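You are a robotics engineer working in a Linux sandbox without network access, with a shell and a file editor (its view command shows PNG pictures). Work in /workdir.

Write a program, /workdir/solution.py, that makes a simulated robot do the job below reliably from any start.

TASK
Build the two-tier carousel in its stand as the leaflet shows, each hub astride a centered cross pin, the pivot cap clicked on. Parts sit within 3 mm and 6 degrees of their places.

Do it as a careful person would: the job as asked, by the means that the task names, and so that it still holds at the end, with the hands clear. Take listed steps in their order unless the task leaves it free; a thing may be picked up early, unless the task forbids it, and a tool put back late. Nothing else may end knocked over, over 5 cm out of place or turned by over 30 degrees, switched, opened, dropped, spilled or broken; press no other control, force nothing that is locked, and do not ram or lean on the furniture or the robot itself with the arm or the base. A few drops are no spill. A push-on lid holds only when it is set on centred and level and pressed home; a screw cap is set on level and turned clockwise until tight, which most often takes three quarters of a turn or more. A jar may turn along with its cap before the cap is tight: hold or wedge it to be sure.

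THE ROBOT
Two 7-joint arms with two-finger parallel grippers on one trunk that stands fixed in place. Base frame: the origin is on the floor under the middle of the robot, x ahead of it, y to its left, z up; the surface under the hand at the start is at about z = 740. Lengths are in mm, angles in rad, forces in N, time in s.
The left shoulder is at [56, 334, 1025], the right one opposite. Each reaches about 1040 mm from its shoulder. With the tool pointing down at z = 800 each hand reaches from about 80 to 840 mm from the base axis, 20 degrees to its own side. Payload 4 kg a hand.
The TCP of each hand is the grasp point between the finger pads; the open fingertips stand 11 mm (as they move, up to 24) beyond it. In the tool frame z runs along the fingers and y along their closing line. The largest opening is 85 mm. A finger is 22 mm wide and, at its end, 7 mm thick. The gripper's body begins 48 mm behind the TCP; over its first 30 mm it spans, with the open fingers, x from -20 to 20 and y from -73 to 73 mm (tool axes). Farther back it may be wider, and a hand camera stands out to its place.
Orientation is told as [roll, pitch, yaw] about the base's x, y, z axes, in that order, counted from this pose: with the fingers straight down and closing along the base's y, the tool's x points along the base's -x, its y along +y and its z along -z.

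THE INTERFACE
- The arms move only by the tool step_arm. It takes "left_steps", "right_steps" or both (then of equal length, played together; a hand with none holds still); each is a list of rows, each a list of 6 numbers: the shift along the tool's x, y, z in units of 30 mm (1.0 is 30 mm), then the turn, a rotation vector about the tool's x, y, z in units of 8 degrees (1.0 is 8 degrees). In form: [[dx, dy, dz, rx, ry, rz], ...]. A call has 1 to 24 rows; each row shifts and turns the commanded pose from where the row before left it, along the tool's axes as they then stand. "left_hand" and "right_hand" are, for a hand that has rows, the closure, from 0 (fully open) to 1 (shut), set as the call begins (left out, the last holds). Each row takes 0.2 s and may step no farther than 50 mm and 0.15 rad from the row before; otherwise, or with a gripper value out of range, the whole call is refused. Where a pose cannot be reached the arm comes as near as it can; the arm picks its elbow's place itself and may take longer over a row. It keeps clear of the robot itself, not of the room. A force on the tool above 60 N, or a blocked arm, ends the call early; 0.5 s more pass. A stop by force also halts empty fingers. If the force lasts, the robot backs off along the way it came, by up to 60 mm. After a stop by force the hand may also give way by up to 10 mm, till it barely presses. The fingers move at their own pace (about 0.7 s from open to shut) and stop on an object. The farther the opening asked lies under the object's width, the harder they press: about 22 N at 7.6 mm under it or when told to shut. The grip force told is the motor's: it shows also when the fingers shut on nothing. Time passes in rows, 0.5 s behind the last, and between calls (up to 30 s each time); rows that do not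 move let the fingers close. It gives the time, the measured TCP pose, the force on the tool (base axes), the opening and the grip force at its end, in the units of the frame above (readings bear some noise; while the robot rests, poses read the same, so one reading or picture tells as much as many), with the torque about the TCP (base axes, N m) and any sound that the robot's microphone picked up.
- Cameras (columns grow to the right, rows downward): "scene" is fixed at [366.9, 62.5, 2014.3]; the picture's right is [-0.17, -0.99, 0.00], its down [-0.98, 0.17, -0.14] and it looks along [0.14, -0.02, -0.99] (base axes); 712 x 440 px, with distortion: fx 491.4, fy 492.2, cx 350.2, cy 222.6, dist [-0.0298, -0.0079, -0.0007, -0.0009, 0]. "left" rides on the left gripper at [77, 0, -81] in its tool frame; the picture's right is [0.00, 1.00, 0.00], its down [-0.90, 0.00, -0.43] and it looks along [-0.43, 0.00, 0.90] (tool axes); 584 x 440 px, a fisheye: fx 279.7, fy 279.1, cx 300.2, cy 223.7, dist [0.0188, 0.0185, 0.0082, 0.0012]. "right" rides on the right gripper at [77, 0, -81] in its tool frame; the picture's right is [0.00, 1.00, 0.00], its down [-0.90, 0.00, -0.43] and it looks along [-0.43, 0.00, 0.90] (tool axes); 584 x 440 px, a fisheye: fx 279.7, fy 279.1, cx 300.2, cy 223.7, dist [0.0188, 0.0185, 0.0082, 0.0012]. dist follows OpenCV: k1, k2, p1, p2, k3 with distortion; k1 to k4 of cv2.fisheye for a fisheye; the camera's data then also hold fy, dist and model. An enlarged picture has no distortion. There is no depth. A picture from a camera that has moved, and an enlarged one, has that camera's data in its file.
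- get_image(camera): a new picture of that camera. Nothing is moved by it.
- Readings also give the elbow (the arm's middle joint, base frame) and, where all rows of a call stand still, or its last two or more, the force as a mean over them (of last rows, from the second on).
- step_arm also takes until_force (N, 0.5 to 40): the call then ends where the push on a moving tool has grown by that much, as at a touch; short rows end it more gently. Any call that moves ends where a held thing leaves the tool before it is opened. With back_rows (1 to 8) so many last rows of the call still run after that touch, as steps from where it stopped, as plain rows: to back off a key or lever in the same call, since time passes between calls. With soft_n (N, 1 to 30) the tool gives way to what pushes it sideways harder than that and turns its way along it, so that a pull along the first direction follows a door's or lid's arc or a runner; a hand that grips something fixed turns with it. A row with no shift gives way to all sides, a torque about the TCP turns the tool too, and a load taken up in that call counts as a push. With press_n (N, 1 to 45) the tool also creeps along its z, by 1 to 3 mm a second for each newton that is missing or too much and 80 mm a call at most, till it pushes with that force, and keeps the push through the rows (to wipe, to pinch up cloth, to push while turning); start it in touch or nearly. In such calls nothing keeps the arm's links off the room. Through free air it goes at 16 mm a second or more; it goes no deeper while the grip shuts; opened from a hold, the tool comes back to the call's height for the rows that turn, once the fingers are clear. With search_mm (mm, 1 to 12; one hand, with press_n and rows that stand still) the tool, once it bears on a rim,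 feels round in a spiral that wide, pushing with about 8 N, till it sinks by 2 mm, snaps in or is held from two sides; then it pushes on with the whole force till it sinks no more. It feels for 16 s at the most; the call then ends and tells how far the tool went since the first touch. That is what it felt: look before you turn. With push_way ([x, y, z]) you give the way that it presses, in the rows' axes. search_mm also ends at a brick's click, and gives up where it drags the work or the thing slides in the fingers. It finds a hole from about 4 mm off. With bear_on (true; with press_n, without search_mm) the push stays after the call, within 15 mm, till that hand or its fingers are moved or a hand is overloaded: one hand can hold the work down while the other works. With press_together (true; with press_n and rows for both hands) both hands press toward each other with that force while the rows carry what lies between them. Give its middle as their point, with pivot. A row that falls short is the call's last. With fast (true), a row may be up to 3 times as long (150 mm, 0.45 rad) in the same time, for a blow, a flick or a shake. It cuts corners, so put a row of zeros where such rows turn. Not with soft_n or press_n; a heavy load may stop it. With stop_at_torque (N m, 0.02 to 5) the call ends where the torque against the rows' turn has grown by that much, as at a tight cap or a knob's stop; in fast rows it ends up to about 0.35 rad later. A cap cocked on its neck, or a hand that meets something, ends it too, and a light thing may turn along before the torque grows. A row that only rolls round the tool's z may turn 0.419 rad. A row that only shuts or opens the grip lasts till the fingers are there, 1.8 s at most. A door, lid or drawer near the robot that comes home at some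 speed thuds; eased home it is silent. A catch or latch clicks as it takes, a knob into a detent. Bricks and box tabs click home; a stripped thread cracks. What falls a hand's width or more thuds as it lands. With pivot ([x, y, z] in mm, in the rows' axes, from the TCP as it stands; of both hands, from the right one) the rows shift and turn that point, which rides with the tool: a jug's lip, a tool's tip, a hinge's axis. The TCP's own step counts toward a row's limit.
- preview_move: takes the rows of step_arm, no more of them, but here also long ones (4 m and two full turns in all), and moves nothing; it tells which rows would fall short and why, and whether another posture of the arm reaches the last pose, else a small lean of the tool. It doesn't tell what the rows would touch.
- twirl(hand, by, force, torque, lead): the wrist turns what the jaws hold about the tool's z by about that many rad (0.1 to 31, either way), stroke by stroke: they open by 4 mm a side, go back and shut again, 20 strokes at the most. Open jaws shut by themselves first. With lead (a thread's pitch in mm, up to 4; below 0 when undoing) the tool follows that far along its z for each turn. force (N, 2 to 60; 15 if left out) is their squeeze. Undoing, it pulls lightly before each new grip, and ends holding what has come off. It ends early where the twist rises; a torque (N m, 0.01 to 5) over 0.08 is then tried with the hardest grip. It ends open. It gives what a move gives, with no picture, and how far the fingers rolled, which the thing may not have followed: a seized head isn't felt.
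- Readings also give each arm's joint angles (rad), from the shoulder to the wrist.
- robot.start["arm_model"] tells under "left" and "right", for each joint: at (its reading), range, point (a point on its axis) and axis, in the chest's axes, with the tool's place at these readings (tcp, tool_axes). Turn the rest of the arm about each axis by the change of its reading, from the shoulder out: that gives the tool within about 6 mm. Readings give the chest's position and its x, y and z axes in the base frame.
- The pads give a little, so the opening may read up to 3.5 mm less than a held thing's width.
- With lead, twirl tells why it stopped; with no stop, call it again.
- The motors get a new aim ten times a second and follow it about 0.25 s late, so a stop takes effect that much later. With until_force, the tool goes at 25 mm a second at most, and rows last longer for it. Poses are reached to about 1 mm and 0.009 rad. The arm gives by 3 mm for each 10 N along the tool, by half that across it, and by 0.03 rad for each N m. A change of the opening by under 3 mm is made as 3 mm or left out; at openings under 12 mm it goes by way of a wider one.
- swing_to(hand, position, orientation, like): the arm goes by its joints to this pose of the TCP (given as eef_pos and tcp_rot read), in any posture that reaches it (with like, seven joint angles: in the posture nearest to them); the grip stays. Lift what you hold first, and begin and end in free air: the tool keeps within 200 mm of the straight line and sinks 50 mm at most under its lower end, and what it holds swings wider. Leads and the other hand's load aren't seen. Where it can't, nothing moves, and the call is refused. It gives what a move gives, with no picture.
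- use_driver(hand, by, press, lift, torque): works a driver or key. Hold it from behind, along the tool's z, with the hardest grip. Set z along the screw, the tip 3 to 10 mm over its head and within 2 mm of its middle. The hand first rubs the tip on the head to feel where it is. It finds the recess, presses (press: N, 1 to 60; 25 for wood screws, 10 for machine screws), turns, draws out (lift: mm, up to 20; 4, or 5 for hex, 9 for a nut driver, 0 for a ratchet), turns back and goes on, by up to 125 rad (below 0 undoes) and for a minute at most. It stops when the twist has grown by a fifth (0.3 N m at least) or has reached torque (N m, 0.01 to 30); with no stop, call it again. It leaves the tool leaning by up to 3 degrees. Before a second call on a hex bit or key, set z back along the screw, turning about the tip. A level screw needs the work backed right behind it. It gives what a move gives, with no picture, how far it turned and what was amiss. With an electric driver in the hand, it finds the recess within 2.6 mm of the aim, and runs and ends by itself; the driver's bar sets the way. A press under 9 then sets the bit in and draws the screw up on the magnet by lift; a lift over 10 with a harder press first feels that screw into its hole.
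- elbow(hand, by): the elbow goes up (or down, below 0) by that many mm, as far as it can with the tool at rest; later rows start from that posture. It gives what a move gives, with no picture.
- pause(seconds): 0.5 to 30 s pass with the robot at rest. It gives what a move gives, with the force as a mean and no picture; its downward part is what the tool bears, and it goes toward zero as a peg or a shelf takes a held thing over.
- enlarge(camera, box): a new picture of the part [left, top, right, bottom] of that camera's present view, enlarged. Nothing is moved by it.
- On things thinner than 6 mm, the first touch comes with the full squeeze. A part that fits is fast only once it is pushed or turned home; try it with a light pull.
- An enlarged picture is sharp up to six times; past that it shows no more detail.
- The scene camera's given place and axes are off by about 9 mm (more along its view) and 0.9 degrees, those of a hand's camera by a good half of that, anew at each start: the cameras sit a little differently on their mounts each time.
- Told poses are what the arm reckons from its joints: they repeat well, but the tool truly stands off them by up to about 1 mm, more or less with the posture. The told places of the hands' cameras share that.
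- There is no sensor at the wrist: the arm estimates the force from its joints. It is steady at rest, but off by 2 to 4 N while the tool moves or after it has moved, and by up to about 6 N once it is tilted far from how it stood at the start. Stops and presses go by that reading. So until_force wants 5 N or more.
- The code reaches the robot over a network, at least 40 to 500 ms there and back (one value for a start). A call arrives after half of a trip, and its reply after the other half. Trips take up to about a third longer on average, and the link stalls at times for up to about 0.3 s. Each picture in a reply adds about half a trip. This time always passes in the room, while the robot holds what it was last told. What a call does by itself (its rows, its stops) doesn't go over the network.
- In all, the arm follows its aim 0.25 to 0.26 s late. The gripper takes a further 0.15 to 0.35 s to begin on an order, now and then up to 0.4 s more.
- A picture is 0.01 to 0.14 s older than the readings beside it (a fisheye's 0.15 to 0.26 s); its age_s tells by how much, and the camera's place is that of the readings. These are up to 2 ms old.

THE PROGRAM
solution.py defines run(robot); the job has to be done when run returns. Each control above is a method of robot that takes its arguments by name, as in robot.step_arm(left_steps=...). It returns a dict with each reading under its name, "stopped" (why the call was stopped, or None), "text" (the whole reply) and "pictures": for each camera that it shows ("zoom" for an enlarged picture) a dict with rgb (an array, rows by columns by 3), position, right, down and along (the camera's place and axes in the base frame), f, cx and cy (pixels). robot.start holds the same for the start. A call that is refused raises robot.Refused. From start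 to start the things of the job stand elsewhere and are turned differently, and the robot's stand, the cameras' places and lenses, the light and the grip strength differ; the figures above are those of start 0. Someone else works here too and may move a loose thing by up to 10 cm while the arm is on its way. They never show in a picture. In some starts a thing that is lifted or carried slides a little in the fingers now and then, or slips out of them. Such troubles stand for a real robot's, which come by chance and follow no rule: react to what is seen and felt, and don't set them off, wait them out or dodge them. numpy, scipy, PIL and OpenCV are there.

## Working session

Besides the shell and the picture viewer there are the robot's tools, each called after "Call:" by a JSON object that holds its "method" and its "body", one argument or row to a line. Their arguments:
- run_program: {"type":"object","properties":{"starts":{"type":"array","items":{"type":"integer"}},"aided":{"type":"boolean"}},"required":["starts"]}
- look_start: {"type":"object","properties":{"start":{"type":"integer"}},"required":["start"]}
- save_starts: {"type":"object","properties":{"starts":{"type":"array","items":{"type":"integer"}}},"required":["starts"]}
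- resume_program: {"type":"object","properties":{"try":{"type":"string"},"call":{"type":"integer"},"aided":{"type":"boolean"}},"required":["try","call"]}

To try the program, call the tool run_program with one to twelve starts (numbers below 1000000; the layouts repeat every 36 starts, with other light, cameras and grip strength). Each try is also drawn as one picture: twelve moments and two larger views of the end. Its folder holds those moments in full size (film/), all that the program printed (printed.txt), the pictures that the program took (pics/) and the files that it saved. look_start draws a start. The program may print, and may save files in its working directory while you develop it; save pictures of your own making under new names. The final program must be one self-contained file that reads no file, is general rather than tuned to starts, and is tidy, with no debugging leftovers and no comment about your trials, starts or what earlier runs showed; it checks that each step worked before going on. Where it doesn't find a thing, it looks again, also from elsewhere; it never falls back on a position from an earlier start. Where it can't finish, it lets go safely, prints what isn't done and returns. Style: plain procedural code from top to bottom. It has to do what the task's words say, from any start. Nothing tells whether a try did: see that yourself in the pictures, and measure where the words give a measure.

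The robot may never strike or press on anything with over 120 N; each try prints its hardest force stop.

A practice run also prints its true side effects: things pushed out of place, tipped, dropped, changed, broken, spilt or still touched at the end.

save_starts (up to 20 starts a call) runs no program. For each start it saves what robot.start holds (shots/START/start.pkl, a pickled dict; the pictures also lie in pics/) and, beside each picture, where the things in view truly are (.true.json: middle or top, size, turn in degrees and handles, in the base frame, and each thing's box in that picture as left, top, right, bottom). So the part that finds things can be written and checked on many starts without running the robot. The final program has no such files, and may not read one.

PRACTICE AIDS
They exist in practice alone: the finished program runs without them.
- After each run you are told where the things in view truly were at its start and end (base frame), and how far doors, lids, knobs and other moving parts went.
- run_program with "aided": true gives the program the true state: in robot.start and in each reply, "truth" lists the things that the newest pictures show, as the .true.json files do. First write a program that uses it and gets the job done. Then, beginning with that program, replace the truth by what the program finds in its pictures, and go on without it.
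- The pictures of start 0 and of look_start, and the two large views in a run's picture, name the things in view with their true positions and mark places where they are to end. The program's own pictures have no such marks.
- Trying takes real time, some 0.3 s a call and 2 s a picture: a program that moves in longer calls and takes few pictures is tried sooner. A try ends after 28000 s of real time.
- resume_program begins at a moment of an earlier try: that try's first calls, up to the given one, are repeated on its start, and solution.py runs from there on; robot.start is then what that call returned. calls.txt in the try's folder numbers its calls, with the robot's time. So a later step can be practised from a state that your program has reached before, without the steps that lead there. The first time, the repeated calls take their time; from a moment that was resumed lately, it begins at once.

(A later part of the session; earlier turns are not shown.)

```bash
cd /workdir; cat src/e_handle.py
```

```text
# ---------------------------------------------------------------- handling the parts

LEAN = math.radians(42)
WIDTHS = dict(pole=19.0, pin=6.0, hub=30.0, tray=62.0, partition=5.0, collar=32.0, cap=27.0)
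ALONG_PIN = np.array([[0, 1, 0, 0], [0, 0, 1, 0], [1, 0, 0, 0], [0, 0, 0, 1.0]])
HOVER = 55.0
LET_GO = dict(pole=0.0, pin=21.5, hub=0.0, tray=0.0, partition=1.0, collar=0.5, cap=0.5)


def jaw_room(kind):
    return WIDTHS[kind] + (16 if kind in ("partition", "pin") else 20)


def spins(count):
    return [turn(z=2 * math.pi * k / count) for k in range(count)]


def pinch(kind, x, z, tilt=LEAN):
    """The tool's pose when the lowest corner of the fingers, shut on a part, is at x and z."""
    return shift(x, 0, z) @ lean(tilt) @ shift(-11 * np.sign(tilt), 0, -fingertip(WIDTHS[kind]))


def grasps(name):
    """The tool poses, in the part's frame, by which it can be held, each with a liking for it."""
    kind, pose = kind_of(name), parts[name]

    def deepest(z):
        return max(1.4, carry(pose, (0, 0, z))[2] - floor_under(kind, pose) - 0.8)

    if kind == "pole":
        down, depth = math.atan2(-pose[2, 1], -pose[2, 0]), 8.0 if job["upset"] else 3.6
        return [(turn(z=down + roll) @ pinch(kind, -min(depth, deepest(z)), z, tilt), (1 - 2 * abs(abs(roll) - 0.4)) * (z / 95) ** 2)
                for roll in (0, 0.12, -0.12, 0.25, -0.25, 0.4, -0.4, 0.55, -0.55)
                for z, tilt in ((95, 0.785), (95, 0.68), (80, 0.9), (68, 1.0))]
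    if kind == "pin":
        return [(end @ turn(z=roll) @ ALONG_PIN @ pinch(kind, x, -share * min(8.5, deepest(x * end[2, 2]))),
                 (1 - abs(roll)) * share ** 2 / (1 + abs(x + 7) / 3))
                for end in (np.eye(4), turn(y=math.pi)) for roll in (0, 0.2, -0.2, 0.35, -0.35) for x in (-2, -7, -13, -19) for share in (1, 0.65)]
    if kind == "partition":
        return [(spin @ pinch(kind, x - 5 * np.sign(tilt), 5, tilt), (1 - (x / 48) ** 2) * (1 - 0.3 * abs(tilt)))
                for spin in spins(2) for x in (0, 25, -25, 38, -38) for tilt in (0, 0.12, -0.12, 0.25, -0.25, 0.5, -0.5, 0.72, -0.72)]
    count, x, z = dict(hub=(4, -0.2, 18.0), tray=(4, -1.3, 6.5), collar=(24, 0, 5.2), cap=(24, 0, 2.7))[kind]
    return [(spin @ pinch(kind, x, z), 1.0) for spin in spins(count)]


def last_grasp(kind, grasp):
    """Where the tool is, in a part's frame, when that has gone all the way in. A pin is then held by its end."""
    if kind == "pin":
        return shift(*-grasp[:3, 3]) @ grasp @ inv(lean(LEAN)) @ pinch(kind, -7 - LET_GO[kind], -8.5)
    return shift(z=LET_GO[kind]) @ grasp


def site(name):
    """Where a part belongs: the part that takes it, its possible poses on that, and its gates, which are the distances from
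    there at which it has to enter something."""
    kind, number = kind_of(name), int((name.split() + [1])[1]) - 1
    hole = HOLES[number // 4 if kind == "partition" else number]
    if kind == "pole":
        return "socket", spins(2), [FOOT]
    if kind == "pin":
        rolls = (0, 0.35, -0.35, 0.7, -0.7)
        return "pole", [shift(z=hole) @ spin @ turn(x=roll) @ inv(ALONG_PIN) @ end for spin in spins(2) for roll in rolls
                        for end in (np.eye(4), turn(y=math.pi))], [PIN_HALF + POLE_R]
    if kind == "partition":
        slot = turn(z=(0, 2, 1, 3)[number % 4] * QUARTER) @ shift(SLOT_R, 0, TRAY_FLOOR + 25)
        return "tray %d" % (number // 4 + 1), [slot @ spin for spin in spins(2)], [TRAY_TOP - TRAY_FLOOR]
    if kind == "tray":
        hub = inv(parts["pole"]) @ parts["hub %d" % (number + 1)]
        seat = shift(*carry(hub, (0, 0, HUB_FLANGE))) @ turn(z=heading(hub))
        return "pole", [seat @ spin for spin in spins(4)], [POLE_TOP - seat[2, 3], HUB_TOP - HUB_FLANGE]
    hub = hole + 3 - HUB_SLOT
    height, count = dict(hub=(hub, 2), collar=(hub + HUB_FLANGE + TRAY_FLOOR + 50, 24), cap=(POLE_TOP - CAP_BORE, 24))[kind]
    return "pole", [shift(z=height) @ spin for spin in spins(count)], [POLE_TOP - height] + [HUB_SLOT] * (kind == "hub")


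def outward(kind, seat, in_hand):
    """The direction in which a held part comes away from its seat."""
    return seat[:3, 2] * (np.sign(inv(in_hand)[2, 3]) if kind == "pin" else 1)


def withdrawn(kind, seat, in_hand, back):
    """The tool's pose while the part that it holds is still that far from its seat."""
    return shift(*back * outward(kind, seat, in_hand)) @ seat @ inv(in_hand)


def backed_off(kind, pose, back):
    """The tool's pose when it has left a fitted part: straight up from a partition, otherwise along the fingers."""
    return shift(z=back) @ pose if kind == "partition" else pose @ shift(z=-back)


def placing_way(kind, seat, in_hand, gates):
    way = [withdrawn(kind, seat, in_hand, back) for back in np.linspace(gates[0] + 22, LET_GO[kind], 2 + int(gates[0] / 70))]
    return way + [backed_off(kind, way[-1], 50)]


def taking_way(name, grasp):
    return [shift(z=HOVER) @ parts[name] @ grasp, parts[name] @ grasp]


def choose(name):
    """How well the better hand serves both for taking a part and for fitting it; that hand, its grasps, and a liking for each."""
    kind, (base, seats, gates) = kind_of(name), site(name)
    options, liking = map(np.array, zip(*grasps(name)))
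    for failed in job.get("shunned", []):
        liking *= [0.2 if norm(gap(failed, parts[name] @ grasp)[3:]) < 0.5 else 1 for grasp in options]
    floor = floor_under(kind, parts[name])
    best = (0, None, None, None)
    for hand in HANDS:
        taking = postures(hand, [taking_way(name, grasp) for grasp in options], jaw_room(kind), (name, *HANDS), floor)[1]
        able = [k for k in np.argsort(-taking * liking)[:max(3, 170 // len(seats))] if taking[k] > 0]
        if able:
            ways = [placing_way(kind, parts[base] @ seat, inv(options[k]), gates) for k in able for seat in seats]
            placing = liking[able] * postures(hand, ways, jaw_room(kind), (name, *HANDS))[1].reshape(len(able), -1).max(1)
            merit = np.max(taking[able] * placing) * (1.0 if (hand == "left") == (parts[name][1, 3] > 0) else 0.6)
            best = max(best, (merit, hand, options[able], placing), key=lambda choice: choice[0])
    return best


def plan_holes():
    """The socket takes the pole either way round; its frame is turned to the way that suits both the pole and the pins."""
    lying, merits = parts["pole"], []
    sockets = [parts["socket"], parts["socket"] @ turn(z=QUARTER)]
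    for socket in sockets:
        parts.update(socket=socket, pole=socket)
        pins = min(choose("pin 1")[0], choose("pin 2")[0])
        parts["pole"] = lying
        merits.append(pins * choose("pole")[0] ** 0.5)
    parts["socket"] = sockets[np.argmax(merits)]


# ---------------------------------------------------------------- measuring at close range

PLAY = dict(socket=[2, 2, 0.7, 0.001, 0.001, 0.02], pole=[1.2, 1.2, 0.4, 0.003, 0.003, 0.01], tray=[1.5, 1.5, 1, 0.012, 0.012, 0.02])


def refit(kind, guess, views, spread, basis, others):
    """A fit near the guess, or one farther off where that is clearly better."""
    near = fit(kind, guess, views, spread, basis, others)
    far = fit(kind, guess, views, np.multiply(spread, 4), basis, others)
    if far[1] > near[1] + 0.03:
        far = fit(kind, far[0], views, spread, basis, others)
    return far if far[1] > near[1] + 0.07 else near


def upsets(kind, pose):
    """Other poses in which a part that has fallen may lie and look much the same."""
    if kind == "partition":
        return [pose @ shift(-5 * end, 0, 7 * abs(end)) @ turn(y=0.125 * end) @ turn(x=side) for end in (0, 1, -1) for side in (0, 0.1, -0.1)]
    return [pose @ turn(z=roll) for roll in np.arange(-1.5, 1.6, 0.25) if kind == "pole"]


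def levelled(name):
    """The base's axes at a part's telling features."""
    return shift(*focus(kind_of(name), parts[name])[0])


def neighbours(name, point):
    """The things that may hide some of a part from a camera that looks at this point."""
    return [(kind_of(other), pose) for other, pose in parts.items() if other != name and distance(MODELS[kind_of(other)], pose, point) < 150]


def measure(name, views, spread, basis=None, needed=SEEN, elsewhere=()):
    """Refits a part to the views, and tells whether it was seen there. It may also be at one of the poses listed elsewhere."""
    others = neighbours(name, carry(views[0]["tool"], (40, 0, -20)))
    results = [refit(kind_of(name), guess, views, spread, basis, others) for guess in [parts[name], *elsewhere]]
    pose, support = max(results, key=lambda result: result[1] + 0.05 * (result is results[0]))
    if support > needed:
        displace(name, pose @ inv(parts[name]))
    return support > needed


def pads(hand):
    """A frame, in the tool's, between the finger pads and level with the held part."""
    name, in_hand = held[hand]
    return shift(z=fingertip(WIDTHS[kind_of(name)]) - 10) @ turn(y=math.atan2(in_hand[0, 2], in_hand[2, 2]))


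def measure_load(hand, view):
    """Refits the held part in the hand, and tells whether it was seen there. A partition shows only its edge."""
    name, in_hand = held[hand]
    kind = kind_of(name)
    others = [(kind_of(other), inv(view["tool"]) @ parts[other]) for other in ("pole", "socket") if other in parts]
    spread = [0.01, 0.3, 0.01, 0.004, 0.0001, 0.004] if kind == "partition" else [0.6, 0.3, 1.5, 0.004, 0.015, 0.03 if kind == "pole" else 0.004]
    pose, support = refit(kind, in_hand, [dict(view, tool=np.eye(4), floor=-1000, load=[])], spread, pads(hand), others)
    if support > SEEN:
        held[hand] = (name, pose)
    return support > SEEN


def witness(hand):
    """The other hand looks from the side how a pin or a partition lies in the fingers, which their own camera sees end on."""
    (name, in_hand), other = held[hand], other_hand(hand)
    kind, base, where = kind_of(name), site(name)[0], tool(hand)
    point = carry(where @ in_hand, (0, 0, -15 * (kind == "partition")))
    choices = list(product((0, math.pi), (0, 0.35, -0.35, 0.7, -0.7), (1.0, 1.2), (170, 280, 420)))
    bearing = math.atan2(where[1, 1], where[0, 1])
    try:
        begin(other, [[shift(*point) @ turn(z=bearing + side + aslant) @ lean(tilt) @ shift(z=-far)] for side, aslant, tilt, far in choices],
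              np.array([math.exp(-abs(aslant) - far / 500) for _, aslant, _, far in choices]))
    except NoWay:
        return
    view = look(other, point, 90)
    seen, support = fit(kind_of(base), parts[base], [view], [1.5, 1.5, 1.5, 0.001, 0.001, 0.001], None, neighbours(base, point))
    if support > SEEN:
        view["tool"] = parts[base] @ inv(seen) @ view["tool"]
    pose, support = refit(kind, where @ in_hand, [view], [1.5, 0.05, 2.5, 0.001, 0.03, 0.001], where @ pads(hand), neighbours(name, point))
    if support > SEEN:
        held[hand] = (name, inv(where) @ pose)
    for posture in session["path"][-2::-1]:
        swing(other, posture)


def stereo(hand, point, radius, floor=0.0, reach=30, orbit=False):
    """Two pictures of a point, from left and right of where the tool is; in an orbit the tool turns round the point."""
    def aside(share):
        return shift(*point) @ turn(z=0.17 * share) @ shift(*-point) @ aim[hand] if orbit else aim[hand] @ shift(y=reach * share)

    views = []
    for pose in [farthest(hand, [aside(side * k / 3) for k in (1, 2, 3)]) for side in (1, -1)]:
        move(hand, pose)
        views.append(look(hand, point, radius, floor))
    return views


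def close_up(hand, name):
    """Two pictures of a part that lies under the fingers. They open wide for a partition, so that both its ends show."""
    kind, middle = kind_of(name), aim[hand]
    grip(hand, 85 if kind == "partition" else jaw_room(kind))
    views = stereo(hand, *focus(kind, parts[name]), floor_under(kind, parts[name]), 60 if kind == "pole" and job["upset"] else 30)
    move(hand, middle)
    grip(hand, jaw_room(kind))
    return views


# ---------------------------------------------------------------- taking and fitting a part

TRIES = [(0, 0, 0), (0, 0, 0), (1, 0, 0), (-1, 0, 0), (0, 0, 1), (0, 0, -1), (0, 0.8, 0), (0, -0.8, 0), (2, 0, 0), (-2, 0, 0), (0, 0, 2), (0, 0, -2)]


def take(hand, name, grasp):
    """Shuts the fingers, which are round the part."""
    width = WIDTHS[kind_of(name)]
    offset = gap(tool(hand), parts[name] @ grasp)
    grip(hand, max(0.0, width - 10))
    if not -3.5 < now[hand + "_width"] - width < 1.5:
        raise Trouble("the fingers missed the %s" % name)
    opening[hand] = round(now[hand + "_width"])
    held[hand] = (name, shift(offset[0], 0, offset[2]) @ inv(grasp))
    del parts[name]
    fitted.pop(name, None)


def release(hand):
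    name, in_hand = held.pop(hand)
    parts[name] = tool(hand) @ in_hand
    grip(hand, jaw_room(kind_of(name)))


def hover(name):
    """Brings open fingers over a loose part and measures it there. Returns the hand and its grasp."""
    kind = kind_of(name)
    if kind == "pole":
        plan_holes()
    best = choose(name)
    twin = max(other for other in parts if kind_of(other) == kind and other not in fitted)
    if best[0] < 0.1 and twin != name:
        parts[name], parts[twin] = parts[twin], parts[name]
        second = choose(name)
        if second[0] > 2 * best[0]:
            best = second
        else:
            parts[name], parts[twin] = parts[twin], parts[name]
    merit, hand, options, liking = best
    if not merit:
        raise Lost("neither hand can take the %s to its place" % name)
    park(other_hand(hand))
    grip(hand, jaw_room(kind))
    ways = [taking_way(name, grasp) for grasp in options]
    grasp = options[begin(hand, ways, liking, skip=[name], floor=floor_under(kind, parts[name]))]
    views = close_up(hand, name)
    if job["upset"]:
        seen = ((kind not in ("pole", "pin") or trace(name, views))
                and measure(name, views, [2, 2, 1.5, 0.03, 0.03, 0.025], levelled(name), CLEARLY, upsets(kind, parts[name])))
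    else:
        tilt = 0.02 if kind in ("partition", "pole") else 0.003
        seen = measure(name, views, [2, 2, 0.7, tilt, tilt, 0.025], levelled(name), CLEARLY)
    if not seen:
        raise Lost("the %s is not where it was" % name)
    return hand, grasp


def fetch(name):
    """Picks a loose part up. If it lies much otherwise than was thought, the grasp is chosen anew."""
    kind, expected = kind_of(name), parts[name]
    hand, grasp = hover(name)
    if np.any(np.abs(gap(expected, parts[name])) > [6, 6, 6, 0.15, 0.15, 0.15]):
        hand, grasp = hover(name)
    point, radius = focus(kind, parts[name])
    try:
        for height in (30, 0):
            goal = shift(z=height) @ parts[name] @ grasp
            if move(hand, goal, 5, until_force=7) if height else settle(hand, goal):
                raise Trouble("the fingers met something at the %s" % name)
            view = look(hand, point, radius, floor_under(kind, parts[name]))
            if not measure(name, [view], [0.5, 0.5, 0.4, 0.003, 0.003, 0.005], levelled(name), SEEN if kind == "pole" else CLEARLY):
                raise Lost("the %s is no longer under the fingers" % name)
        job.update(hand=hand, origin=parts[name], grasp=last_grasp(kind, grasp))
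        take(hand, name, grasp)
    except Trouble:
        job["shunned"].append(aim[hand])
        grip(hand, jaw_room(kind))
        move(hand, shift(z=HOVER) @ aim[hand])
        raise
    if move(hand, shift(z=25) @ aim[hand], 4, until_force=15):
        raise Trouble("the %s did not come up freely" % name)
    move(hand, farthest(hand, [shift(z=HOVER * k / 3) @ aim[hand] for k in (1, 2, 3)]), 15)


def seat_of(name):
    base, seats, _ = site(name)
    return parts[base] @ seats[job["seat"]]


def target(hand, back):
    """The tool's pose while its load is still that far from its seat."""
    name, in_hand = held[hand]
    return withdrawn(kind_of(name), seat_of(name), in_hand, back)


def way_out(name):
    return outward(kind_of(name), seat_of(name), inv(job["grasp"]))


def still_out(hand, name):
    """How far a part, held or not, is from its seat."""
    pose = tool(hand) @ held[hand][1] if hand in held else parts[name]
    ends = [(-55, 0, 0), (55, 0, 0)] if kind_of(name) == "partition" else [(0, 0, 0)]
    return max((carry(pose, ends) - carry(seat_of(name), ends)) @ way_out(name))


def sight(hand, twice=False):
    """Looks at the held part and at what takes it, and refits both. A tray hides the pole till it is on it."""
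    name, in_hand = held[hand]
    kind, (base, _, gates) = kind_of(name), site(name)
    hiding = kind == "tray" and still_out(hand, name) > gates[0] - 30
    height, radius = dict(pole=(0, 75), partition=(-10, 120), tray=(25, 65)).get(kind, (0, 55))
    point = carry(tool(hand) @ in_hand, (0, 0, height))
    views = stereo(hand, point, radius, orbit=kind == "tray") if twice and not hiding else [look(hand, point, radius)]
    if not measure_load(hand, views[-1]) and kind != "partition":
        raise Trouble("the %s is not seen in the hand" % name)
    if not hiding:
        views = [dict(view, load=[(kind, view["tool"] @ held[hand][1])]) for view in views]
        thorough = twice and kind != "tray"
        if not measure(base, views, np.multiply(PLAY[kind_of(base)], 1 if thorough else 0.4)) and thorough:
            raise Trouble("the %s is not where it was" % base)


def line_up(hand, gate):
    """Lines the held part up by sight in front of a gate."""
    name = held[hand][0]
    if move(hand, target(hand, gate + 20), 5, until_force=10):
        raise Trouble("the %s sticks on its way in" % name)
    sight(hand, twice=gate == site(name)[2][0] or kind_of(name) == "tray")
    move(hand, target(hand, gate + 12))


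def enter(hand, gate):
    """Feeds the held part through a gate; where it catches, it backs off, looks again and tries a little aside."""
    name = held[hand][0]
    kind, base = kind_of(name), site(name)[0]
    first_seen = parts[base]
    for number, (ahead, across, spin) in enumerate(sorted(TRIES, key=lambda step: kind == "pole" and any(step[:2]))):
        in_hand = held[hand][1]
        closing = in_hand[1, :3]
        aside = shift(*ahead * np.cross(closing, (0, 0, 1)) + across * closing) @ turn(z=spin * dict(pole=0.05, partition=0.004).get(kind, 0.02))
        if not settle(hand, target(hand, gate + 2.5) @ in_hand @ aside @ inv(in_hand)):
            move(hand, target(hand, max(gate - 5.5, 0)) @ in_hand @ aside @ inv(in_hand), 1.2, until_force=7)
        sight(hand)
        if still_out(hand, name) < gate - 3.5:
            held[hand] = (name, held[hand][1] @ inv(aside))
            return
        move(hand, shift(*8 * way_out(name)) @ aim[hand], 4)
        displace(base, first_seen @ inv(parts[base]))
        if number == 1 and kind in ("pin", "partition"):
            witness(hand)
        line_up(hand, gate)
    if kind == "hub" and gate == HUB_SLOT:
        held[hand] = (name, held[hand][1] @ turn(z=QUARTER))
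    raise Trouble("the %s does not go in" % name)


def present(hand):
    """Takes the held part to where it starts on its way in."""
    name, in_hand = held[hand]
    kind, (base, seats, gates) = kind_of(name), site(name)
    job["seat"] = begin(hand, [placing_way(kind, parts[base] @ seat, in_hand, gates) for seat in seats])


def feed(hand):
    """Takes the held part through each gate that is still ahead, feeds it in as far as it can be held, and lets it go."""
    name = held[hand][0]
    kind, (base, _, gates) = kind_of(name), site(name)
    for gate in gates:
        if still_out(hand, name) > gate - 3.5:
            line_up(hand, gate)
            enter(hand, gate)
    short = max(0, (carry(seat_of(name), job["grasp"][:3, 3]) - target(hand, 0)[:3, 3]) @ way_out(name))
    if still_out(hand, name) > short + 10:
        move(hand, target(hand, short + 6), 5, until_force=10)
    move(hand, target(hand, short), 1.5, until_force=7)
    sight(hand)
    if still_out(hand, name) > short + dict(pole=28, tray=6, partition=12, collar=10, cap=6).get(kind, 2.5):
        raise Trouble("the %s does not go home" % name)
    release(hand)
    fitted[name] = base


def misfit(hand, name):
    """Stands back from a part that is let go at its place, and measures how far off its seat it is.

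    It counts in mm along the way in, in twos of mm across it, where the seat guides the part, and in twos of degrees.
    """
    kind, (base, _, gates) = kind_of(name), site(name)
    grip(hand, jaw_room(kind))
    for back in (50, 75, 40):
        move(hand, backed_off(kind, parts[name] @ job["grasp"], back), 5, until_force=10)
        views = close_up(hand, name)
        measure(base, views, PLAY[kind_of(base)])
        caught = [shift(*gate * way_out(name)) @ seat_of(name) for gate in gates if gate < 25]
        caught += [parts[name] @ shift(z=slid) for slid in (-8, -4, 4, 8) if kind == "pin"]
        caught += [seat_of(name) @ shift(z=11 * abs(end)) @ turn(y=0.2 * end) for end in (0, 1, -1) if kind == "partition"]
        if measure(name, views, [0.25 if kind == "partition" else 1, 1, 1.5, 0.012, 0.012, 0.015], elsewhere=caught):
            offset = gap(seat_of(name), parts[name]) * [0.5, 0.5, 1, 29, 29, 29]
            offset[2] = offset[2] if kind == "pin" else max(0, offset[2] - 0.7)
            return np.abs(offset).max()
    del fitted[name]
    raise Lost("the %s is not seen in its place" % name)


def regrasp(hand, name):
    """Takes a part anew that is part way in; a pin, by its end."""
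    goal = parts[name] @ job["grasp"]
    if move(hand, backed_off(kind_of(name), goal, 6), 5, until_force=8) or settle(hand, goal):
        raise Trouble("the fingers met something at the %s" % name)
    take(hand, name, job["grasp"])


def withdraw(hand):
    """Draws the held part out of what takes it."""
    name = held[hand][0]
    if "seat" in job:
        left = site(name)[2][0] + 22 - still_out(hand, name)
        if left > 2 and move(hand, shift(*left * way_out(name)) @ aim[hand], 5, until_force=15):
            raise Trouble("the %s does not come out again" % name)


def put_back(hand):
    """Sets the held part down where it was taken from."""
    place = job["origin"] @ inv(held[hand][1])
    begin(hand, [[shift(z=HOVER) @ place]])
    move(hand, shift(z=20) @ place, 5, until_force=7)
    measure_load(hand, look(hand, *focus(kind_of(held[hand][0]), tool(hand) @ held[hand][1])))
    move(hand, shift(z=0.5) @ job["origin"] @ inv(held[hand][1]), 3, until_force=7)
    release(hand)
    move(hand, shift(z=HOVER) @ aim[hand])


def recover():
    """After a mishap: gets the held part clear of the carousel, and looks again where the stand is."""
    hand = job.get("hand")
    if hand in held:
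        withdraw(hand)
        if kind_of(held[hand][0]) == "partition":
            witness(hand)
        else:
            put_back(hand)
    if job.pop("seat", None) is not None:
        refind_stand()


def is_lost(name, trouble):
    """Whether a part has to be searched for. One that slipped over its place, or over where it lay, is first looked for there."""
    if not isinstance(trouble, Slip):
        return isinstance(trouble, Lost)
    if "seat" in job:
        parts[name], fitted[name] = parts[name] if kind_of(name) == "pin" else seat_of(name), site(name)[0]
    elif norm(parts[name][:2, 3] - job["origin"][:2, 3]) < 30:
        parts[name] = job["origin"]
    else:
        return True
    return False


def install(name):
    """Takes a part to its place and sees that it sits there. After a mishap it goes on from wherever the part then is."""
    job.clear()
    job.update(upset=False, shunned=[])
    allowed, lost = 0.8 if kind_of(name) == "pin" else 2.2, False
    for _ in range(12):
        if lost:
            refind(name)
        try:
            lost = False
            if name not in fitted:
                recover()
                if not held:
                    fetch(name)
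                present(job["hand"])
            elif misfit(job["hand"], name) < allowed:
                return
            else:
                allowed = min(3.0, allowed + 0.2)
                regrasp(job["hand"], name)
            feed(job["hand"])
        except Trouble as trouble:
            print("Trouble: %s." % trouble)
            job["upset"], lost = True, is_lost(name, trouble)
    raise Trouble("the %s could not be fitted" % name)


def press_cap():
    """Presses the cap straight down with shut fingers, harder each time, till it clicks."""
    top = shift(*carry(parts["cap"], (0, 0, CAP_TOP + 35)))
    choices = list(product(spins(12), (0.0, 0.12, 0.25)))
    ways = [[top @ spin @ lean(tilt) @ shift(z=-fingertip(6))] for spin, tilt in choices]
    liking = np.array([1 - 2 * tilt for _, tilt in choices])
    hand = handier(ways, liking)
    above = ways[begin(hand, ways, liking)][0]
    grip(hand, 0)
    for force in (25, 35, 45):
        move(hand, shift(z=-31) @ above, 8, until_force=8)
        call("step_arm", **{hand + "_steps": [[0.0] * 6] * 8}, press_n=force, push_way=(-above[2, :3]).tolist())
        move(hand, shift(z=40) @ aim[hand])
        aim[hand] = tool(hand)
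        if job["clicked"]:
            return
    raise Trouble("the cap does not click on")


def connect(robot):
    now.update(robot.start)
    session.update({"robot": robot, "at rest": True, "lenses": robot.start["pictures"]})
    for hand in HANDS:
        learn_arm(hand, robot.start)
        aim[hand], opening[hand], mount_error[hand] = tool(hand), 85.0, np.zeros(6)
```

```bash
cd /workdir; cat dev/show.sh; for s in 40 50; do dev/show.sh 027_start$s "===== cap" | cut -c1-220; done
```

```text
#!/bin/bash
# show.sh RUN FROM [TO]: log lines without joints/moments
sed -n "/$2/,/${3:-NEVER}/p" /workdir/runs/$1/log.txt | sed -E 's/ q\[[^]]*\]//; s/ M\[[^]]*\]//; s/ [0-9.]+s$//; s/\{.until_force.: /uf/; s/ +/ /g; s/\{.(right|left)_hand.: ([0-9.]{1,4})[0-9]*\}/g\2/' | sed -E "s/ stopped in row ([0-9]+) .*as much as was asked.*/ TOUCH\1/" | grep -v -e " pause " -e "text: .*joints allow a turn[^|]*|  *stopped in row.*" -e "text: .*TOUCH" | cut -c1-190
===== cap
>> recover
>> fetch cap
>> hover cap
 #1055 t1406 step_ r n1 g0.44 p[491.6, -122.5, 1108.1] F[-0.4, 0.7, 2.1] w46.8 
 #1056 t1408 swing r n0 p[563.7, -247.1, 1126.4] F[-1.3, 0.8, 0.3] w46.8 
 #1057 t1411 swing r n0 p[824.3, -542.7, 842.2] F[-0.5, 1.3, 2.5] w46.8 
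 #1058 t1412 step_ r n2 p[814.4, -513.8, 842.0] F[-2.3, 1.1, 2.3] w46.8 
 #1061 t1415 step_ r n3 p[834.3, -570.0, 841.7] F[-1.8, 1.5, 1.3] w46.8 
 #1064 t1417 step_ r n2 p[824.8, -542.0, 842.7] F[-2.8, 2.2, 2.1] w46.8 
 fit271 cap v[1060, 1063] s=0.62 d=[ 0.49 0.19 -0.08 -0.01 -0. -0. ] [ 831.77 -539.39 759.84] rpy [ 0.01 -0.01 34.38]
 #1065 t1419 step_ r n6 uf7} p[824.9, -542.1, 816.7] F[0.0, 1.3, 1.8] w46.8 
 fit272 cap v[1067] s=0.59 d=[ 0.06 -0.06 0.08 -0. -0. -0. ] [ 831.84 -539.45 759.93] rpy [ 0. -0.01 34.38]
 #1068 t1422 step_ r n8 uf8} p[825.3, -541.9, 787.0] F[-2.6, 1.9, 2.6] w46.8 
 fit273 cap v[1070] s=0.63 d=[-0.01 0.02 -0.03 -0. -0.01 -0. ] [ 831.83 -539.43 759.89] rpy [-0.01 -0.02 34.38]
 #1071 t1425 step_ r n1 g0.8 p[825.3, -541.6, 787.1] F[-2.9, 2.4, 2.8] w26.5 
 #1072 t1427 step_ r n7 uf15} p[825.3, -541.6, 812.8] F[-1.6, 1.9, 1.3] w26.5 
 #1073 t1428 step_ r n4 p[825.3, -541.0, 867.5] F[-0.5, 2.6, 0.4] w26.5 
SNAPSHOT cap_held call 1073
>> present right
 #1074 t1430 SLIP in swing_to the cap slipped out of the fingers [ 834.52 -411.83 1046.37] rpy [ 1.71 -11.77 41.01] stopped (right hand): the held thing left the tool; the commanded pose is 
TROUBLE in present the cap slipped out of the fingers
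SNAPSHOT trouble2 call 1074
PRINT Trouble: the cap slipped out of the fingers.
>> refind cap
>> search
 #1075 t1434 swing r n0 p[768.7, -396.2, 1026.3] F[-0.4, 1.4, 1.5] w16.9 
 #1076 t1438 swing r n0 p[724.0, -413.6, 1017.8] F[-1.0, 0.6, 1.2] w16.9 
 sightings ['cap'] 760 []
 sightings ['cap'] 740 []
 #1085 t1442 swing r n0 p[683.9, -504.1, 1017.6] F[-3.2, -0.2, 0.8] w16.9 
 sightings ['cap'] 760 []
 sightings ['cap'] 740 []
 #1099 t1448 swing r n0 p[737.5, -324.0, 1034.5] F[-1.2, 0.5, 1.4] w16.9 
 sightings ['cap'] 760 []
 sightings ['cap'] 740 []
 #1108 t1452 swing r n0 p[664.3, -480.3, 1033.9] F[-1.1, 0.8, 1.6] w16.9 
 sightings ['cap'] 760 []
 sightings ['cap'] 740 []
 #1121 t1458 swing r n0 p[664.9, -149.8, 1033.8] F[-1.3, 0.5, 1.6] w16.9 
 sightings ['cap'] 760 []
 sightings ['cap'] 740 []
 #1133 t1464 swing r n0 p[400.4, -480.1, 1040.0] F[-1.0, 1.5, 1.2] w16.9 
 sightings ['cap'] 760 []
 sightings ['cap'] 740 []
 #1164 t1474 swing r n0 p[400.1, -238.5, 1017.8] F[0.1, 0.8, 1.1] w16.9 
 sightings ['cap'] 760 []
 sightings ['cap'] 740 []
 #1194 t1483 swing r n0 p[299.6, -520.1, 1079.8] F[1.2, 1.2, 0.3] w16.9 
 #1195 t1487 swing l n0 p[530.8, 408.6, 1083.4] F[0.5, 1.4, 1.3] w21.3 
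 #1196 t1491 swing l n0 p[664.2, 139.4, 1034.2] F[1.2, 1.5, 1.3] w21.3 
 sightings ['cap'] 760 []
 sightings ['cap'] 740 []
 #1212 t1497 swing l n0 p[664.1, 400.0, 1034.5] F[0.5, 2.2, 0.7] w21.3 
 sightings ['cap'] 760 []
 sightings ['cap'] 740 []
 #1226 t1503 swing l n0 p[399.7, 329.9, 1039.9] F[0.1, 0.6, -0.8] w21.3 
 sightings ['cap'] 760 []
 sightings ['cap'] 740 []
TROUBLE in search a cap is not to be found
SNAPSHOT trouble3 call 1256
PRINT Stopped: a cap is not to be found. Not done: cap, the cap's click.
 POSTURE DIFFERS [-0.68 -0.01 -0. 1.76 -0. 1.39 -0.11]
 #1257 t1513 swing l n0 p[299.0, 520.0, 1080.5] F[-1.1, 0.8, 0.1] w21.3 
===== cap
>> recover
>> fetch cap
>> hover cap
 #1020 t1344 step_ r n1 g0.44 p[471.0, 43.4, 1109.7] F[2.6, 3.8, -1.7] w46.8 
 #1021 t1347 swing r n0 p[654.6, -70.0, 1101.0] F[1.3, 1.7, -0.9] w46.8 
 #1022 t1350 swing r n0 p[774.0, -377.6, 843.9] F[0.5, 2.1, -0.4] w46.8 
 #1023 t1351 step_ r n2 p[747.7, -362.5, 841.7] F[1.4, 1.8, 1.6] w46.8 
 #1026 t1354 step_ r n3 p[798.1, -394.3, 841.9] F[0.0, 2.4, 0.3] w46.8 
 #1029 t1356 step_ r n2 p[773.2, -377.8, 842.1] F[0.5, 1.9, -0.6] w46.8 
 fit260 cap v[1025, 1028] s=0.62 d=[-0.18 0.27 0.17 0. 0. -0. ] [ 777.08 -371.98 760.15] rpy [ 0. 0. 57.3]
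 #1030 t1358 step_ r n5 uf7} p[773.6, -377.9, 823.3] F[2.3, 3.3, -2.0] w46.8 TOUCH5
 #1031 t1359 step_ r n3 p[772.7, -378.3, 877.7] F[0.4, 2.3, 0.9] w46.8 
TROUBLE in fetch the fingers met something at the cap
SNAPSHOT trouble1 call 1031
PRINT Trouble: the fingers met something at the cap.
>> recover
>> fetch cap
>> hover cap
 #1032 t1363 swing r n0 p[770.5, -375.0, 842.6] F[1.1, 1.4, 0.0] w46.8 
 #1033 t1364 step_ r n2 p[756.9, -348.1, 842.4] F[1.5, -0.2, 1.2] w46.8 
 #1036 t1366 step_ r n3 p[784.1, -402.0, 842.5] F[0.0, 3.8, 1.1] w46.8 
 #1039 t1368 step_ r n2 p[771.1, -375.6, 842.7] F[3.7, -0.4, 0.9] w46.8 
 fit261 cap v[1035, 1038] s=0.58 d=[ 0.04 0.36 -0.09 -0.03 0.04 0. ] [ 777.11 -371.63 760.06] rpy [ 0.02 0.05 57.3 ]
 #1040 t1370 step_ r n6 uf7} p[770.6, -375.2, 817.2] F[2.4, 0.5, 2.4] w46.8 
 fit262 cap v[1042] s=0.62 d=[ 0.05 -0.03 0.03 0. -0.01 -0. ] [ 777.16 -371.66 760.08] rpy [ 0.02 0.04 57.3 ]
 #1043 t1373 step_ r n8 uf8} p[770.8, -374.9, 787.6] F[0.2, 2.5, 3.9] w46.8 
 fit263 cap v[1045] s=0.57 d=[ 0.14 0.03 0.25 -0. -0. 0. ] [ 777.3 -371.63 760.34] rpy [ 0.02 0.05 57.3 ]
 #1046 t1376 step_ r n1 g0.8 p[770.8, -374.7, 787.5] F[0.1, 2.5, 4.0] w26.9 
 #1047 t1378 step_ r n7 uf15} p[770.4, -374.9, 812.5] F[2.0, 2.7, -0.9] w26.9 
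 #1048 t1379 step_ r n4 p[770.3, -374.6, 867.7] F[3.6, 0.0, 0.1] w26.9 
SNAPSHOT cap_held call 1048
>> present right
 #1049 t1381 SLIP in swing_to the cap slipped out of the fingers [ 758.74 -239.3 916.85] rpy [-0.55 -0.61 72.25] stopped (right hand): the held thing left the tool; the commanded pose is now
TROUBLE in present the cap slipped out of the fingers
SNAPSHOT trouble2 call 1049
PRINT Trouble: the cap slipped out of the fingers.
>> refind cap
>> search
 #1050 t1387 swing r n0 p[703.8, -239.2, 1035.0] F[0.4, 1.8, -1.2] w16.8 
 sightings ['cap'] 760 []
 sightings ['cap'] 740 []
 #1062 t1391 swing r n0 p[663.2, -329.6, 1034.3] F[3.5, 2.2, 1.1] w16.8 
 sightings ['cap'] 760 []
 sightings ['cap'] 740 []
 #1072 t1395 swing r n0 p[663.7, -148.9, 1033.6] F[1.4, -0.1, 1.2] w16.8 
 sightings ['cap'] 760 []
 sightings ['cap'] 740 []
 #1085 t1399 swing r n0 p[664.7, -150.1, 1034.5] F[1.5, 1.1, -1.0] w16.8 
 sightings ['cap'] 760 []
 sightings ['cap'] 740 []
 #1098 t1405 swing r n0 p[664.4, -480.3, 1034.2] F[1.9, 1.6, 0.2] w16.8 
 sightings ['cap'] 760 []
 sightings ['cap'] 740 []
 #1119 t1413 swing r n0 p[399.9, -129.8, 1039.8] F[4.7, 1.9, 1.5] w16.8 
 sightings ['cap'] 760 []
 sightings ['cap'] 740 []
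 #1146 t1422 swing r n0 p[300.0, -520.1, 1080.0] F[2.6, 2.9, -0.7] w16.8 
 #1147 t1426 swing l n0 p[664.8, 139.6, 1034.1] F[-0.7, -0.6, -0.5] w21.1 
 sightings ['cap'] 760 []
 sightings ['cap'] 740 []
 #1163 t1433 swing l n0 p[300.0, 520.2, 1080.4] F[-2.1, 1.6, 0.2] w21.1 
 #1164 t1436 swing r n0 p[400.4, -479.8, 1039.8] F[0.5, 0.7, -1.8] w16.8 
 sightings ['cap'] 760 []
 sightings ['cap'] 740 []
 #1195 t1445 swing r n0 p[300.2, -519.7, 1080.4] F[1.6, 0.7, -0.8] w16.8 
 #1196 t1449 swing l n0 p[664.9, 399.2, 1033.9] F[-1.5, 0.9, -1.0] w21.1 
 sightings ['cap'] 760 []
 sightings ['cap'] 740 []
 #1217 t1456 swing l n0 p[400.0, 329.6, 1039.5] F[-0.9, -0.3, -0.7] w21.1 
 sightings ['cap'] 760 []
 sightings ['cap'] 740 []
TROUBLE in search a cap is not to be found
SNAPSHOT trouble3 call 1247
PRINT Stopped: a cap is not to be found. Not done: cap, the cap's click.
 #1248 t1466 swing l n0 p[299.6, 519.9, 1080.3] F[-1.3, 0.8, -0.2] w21.1 
```

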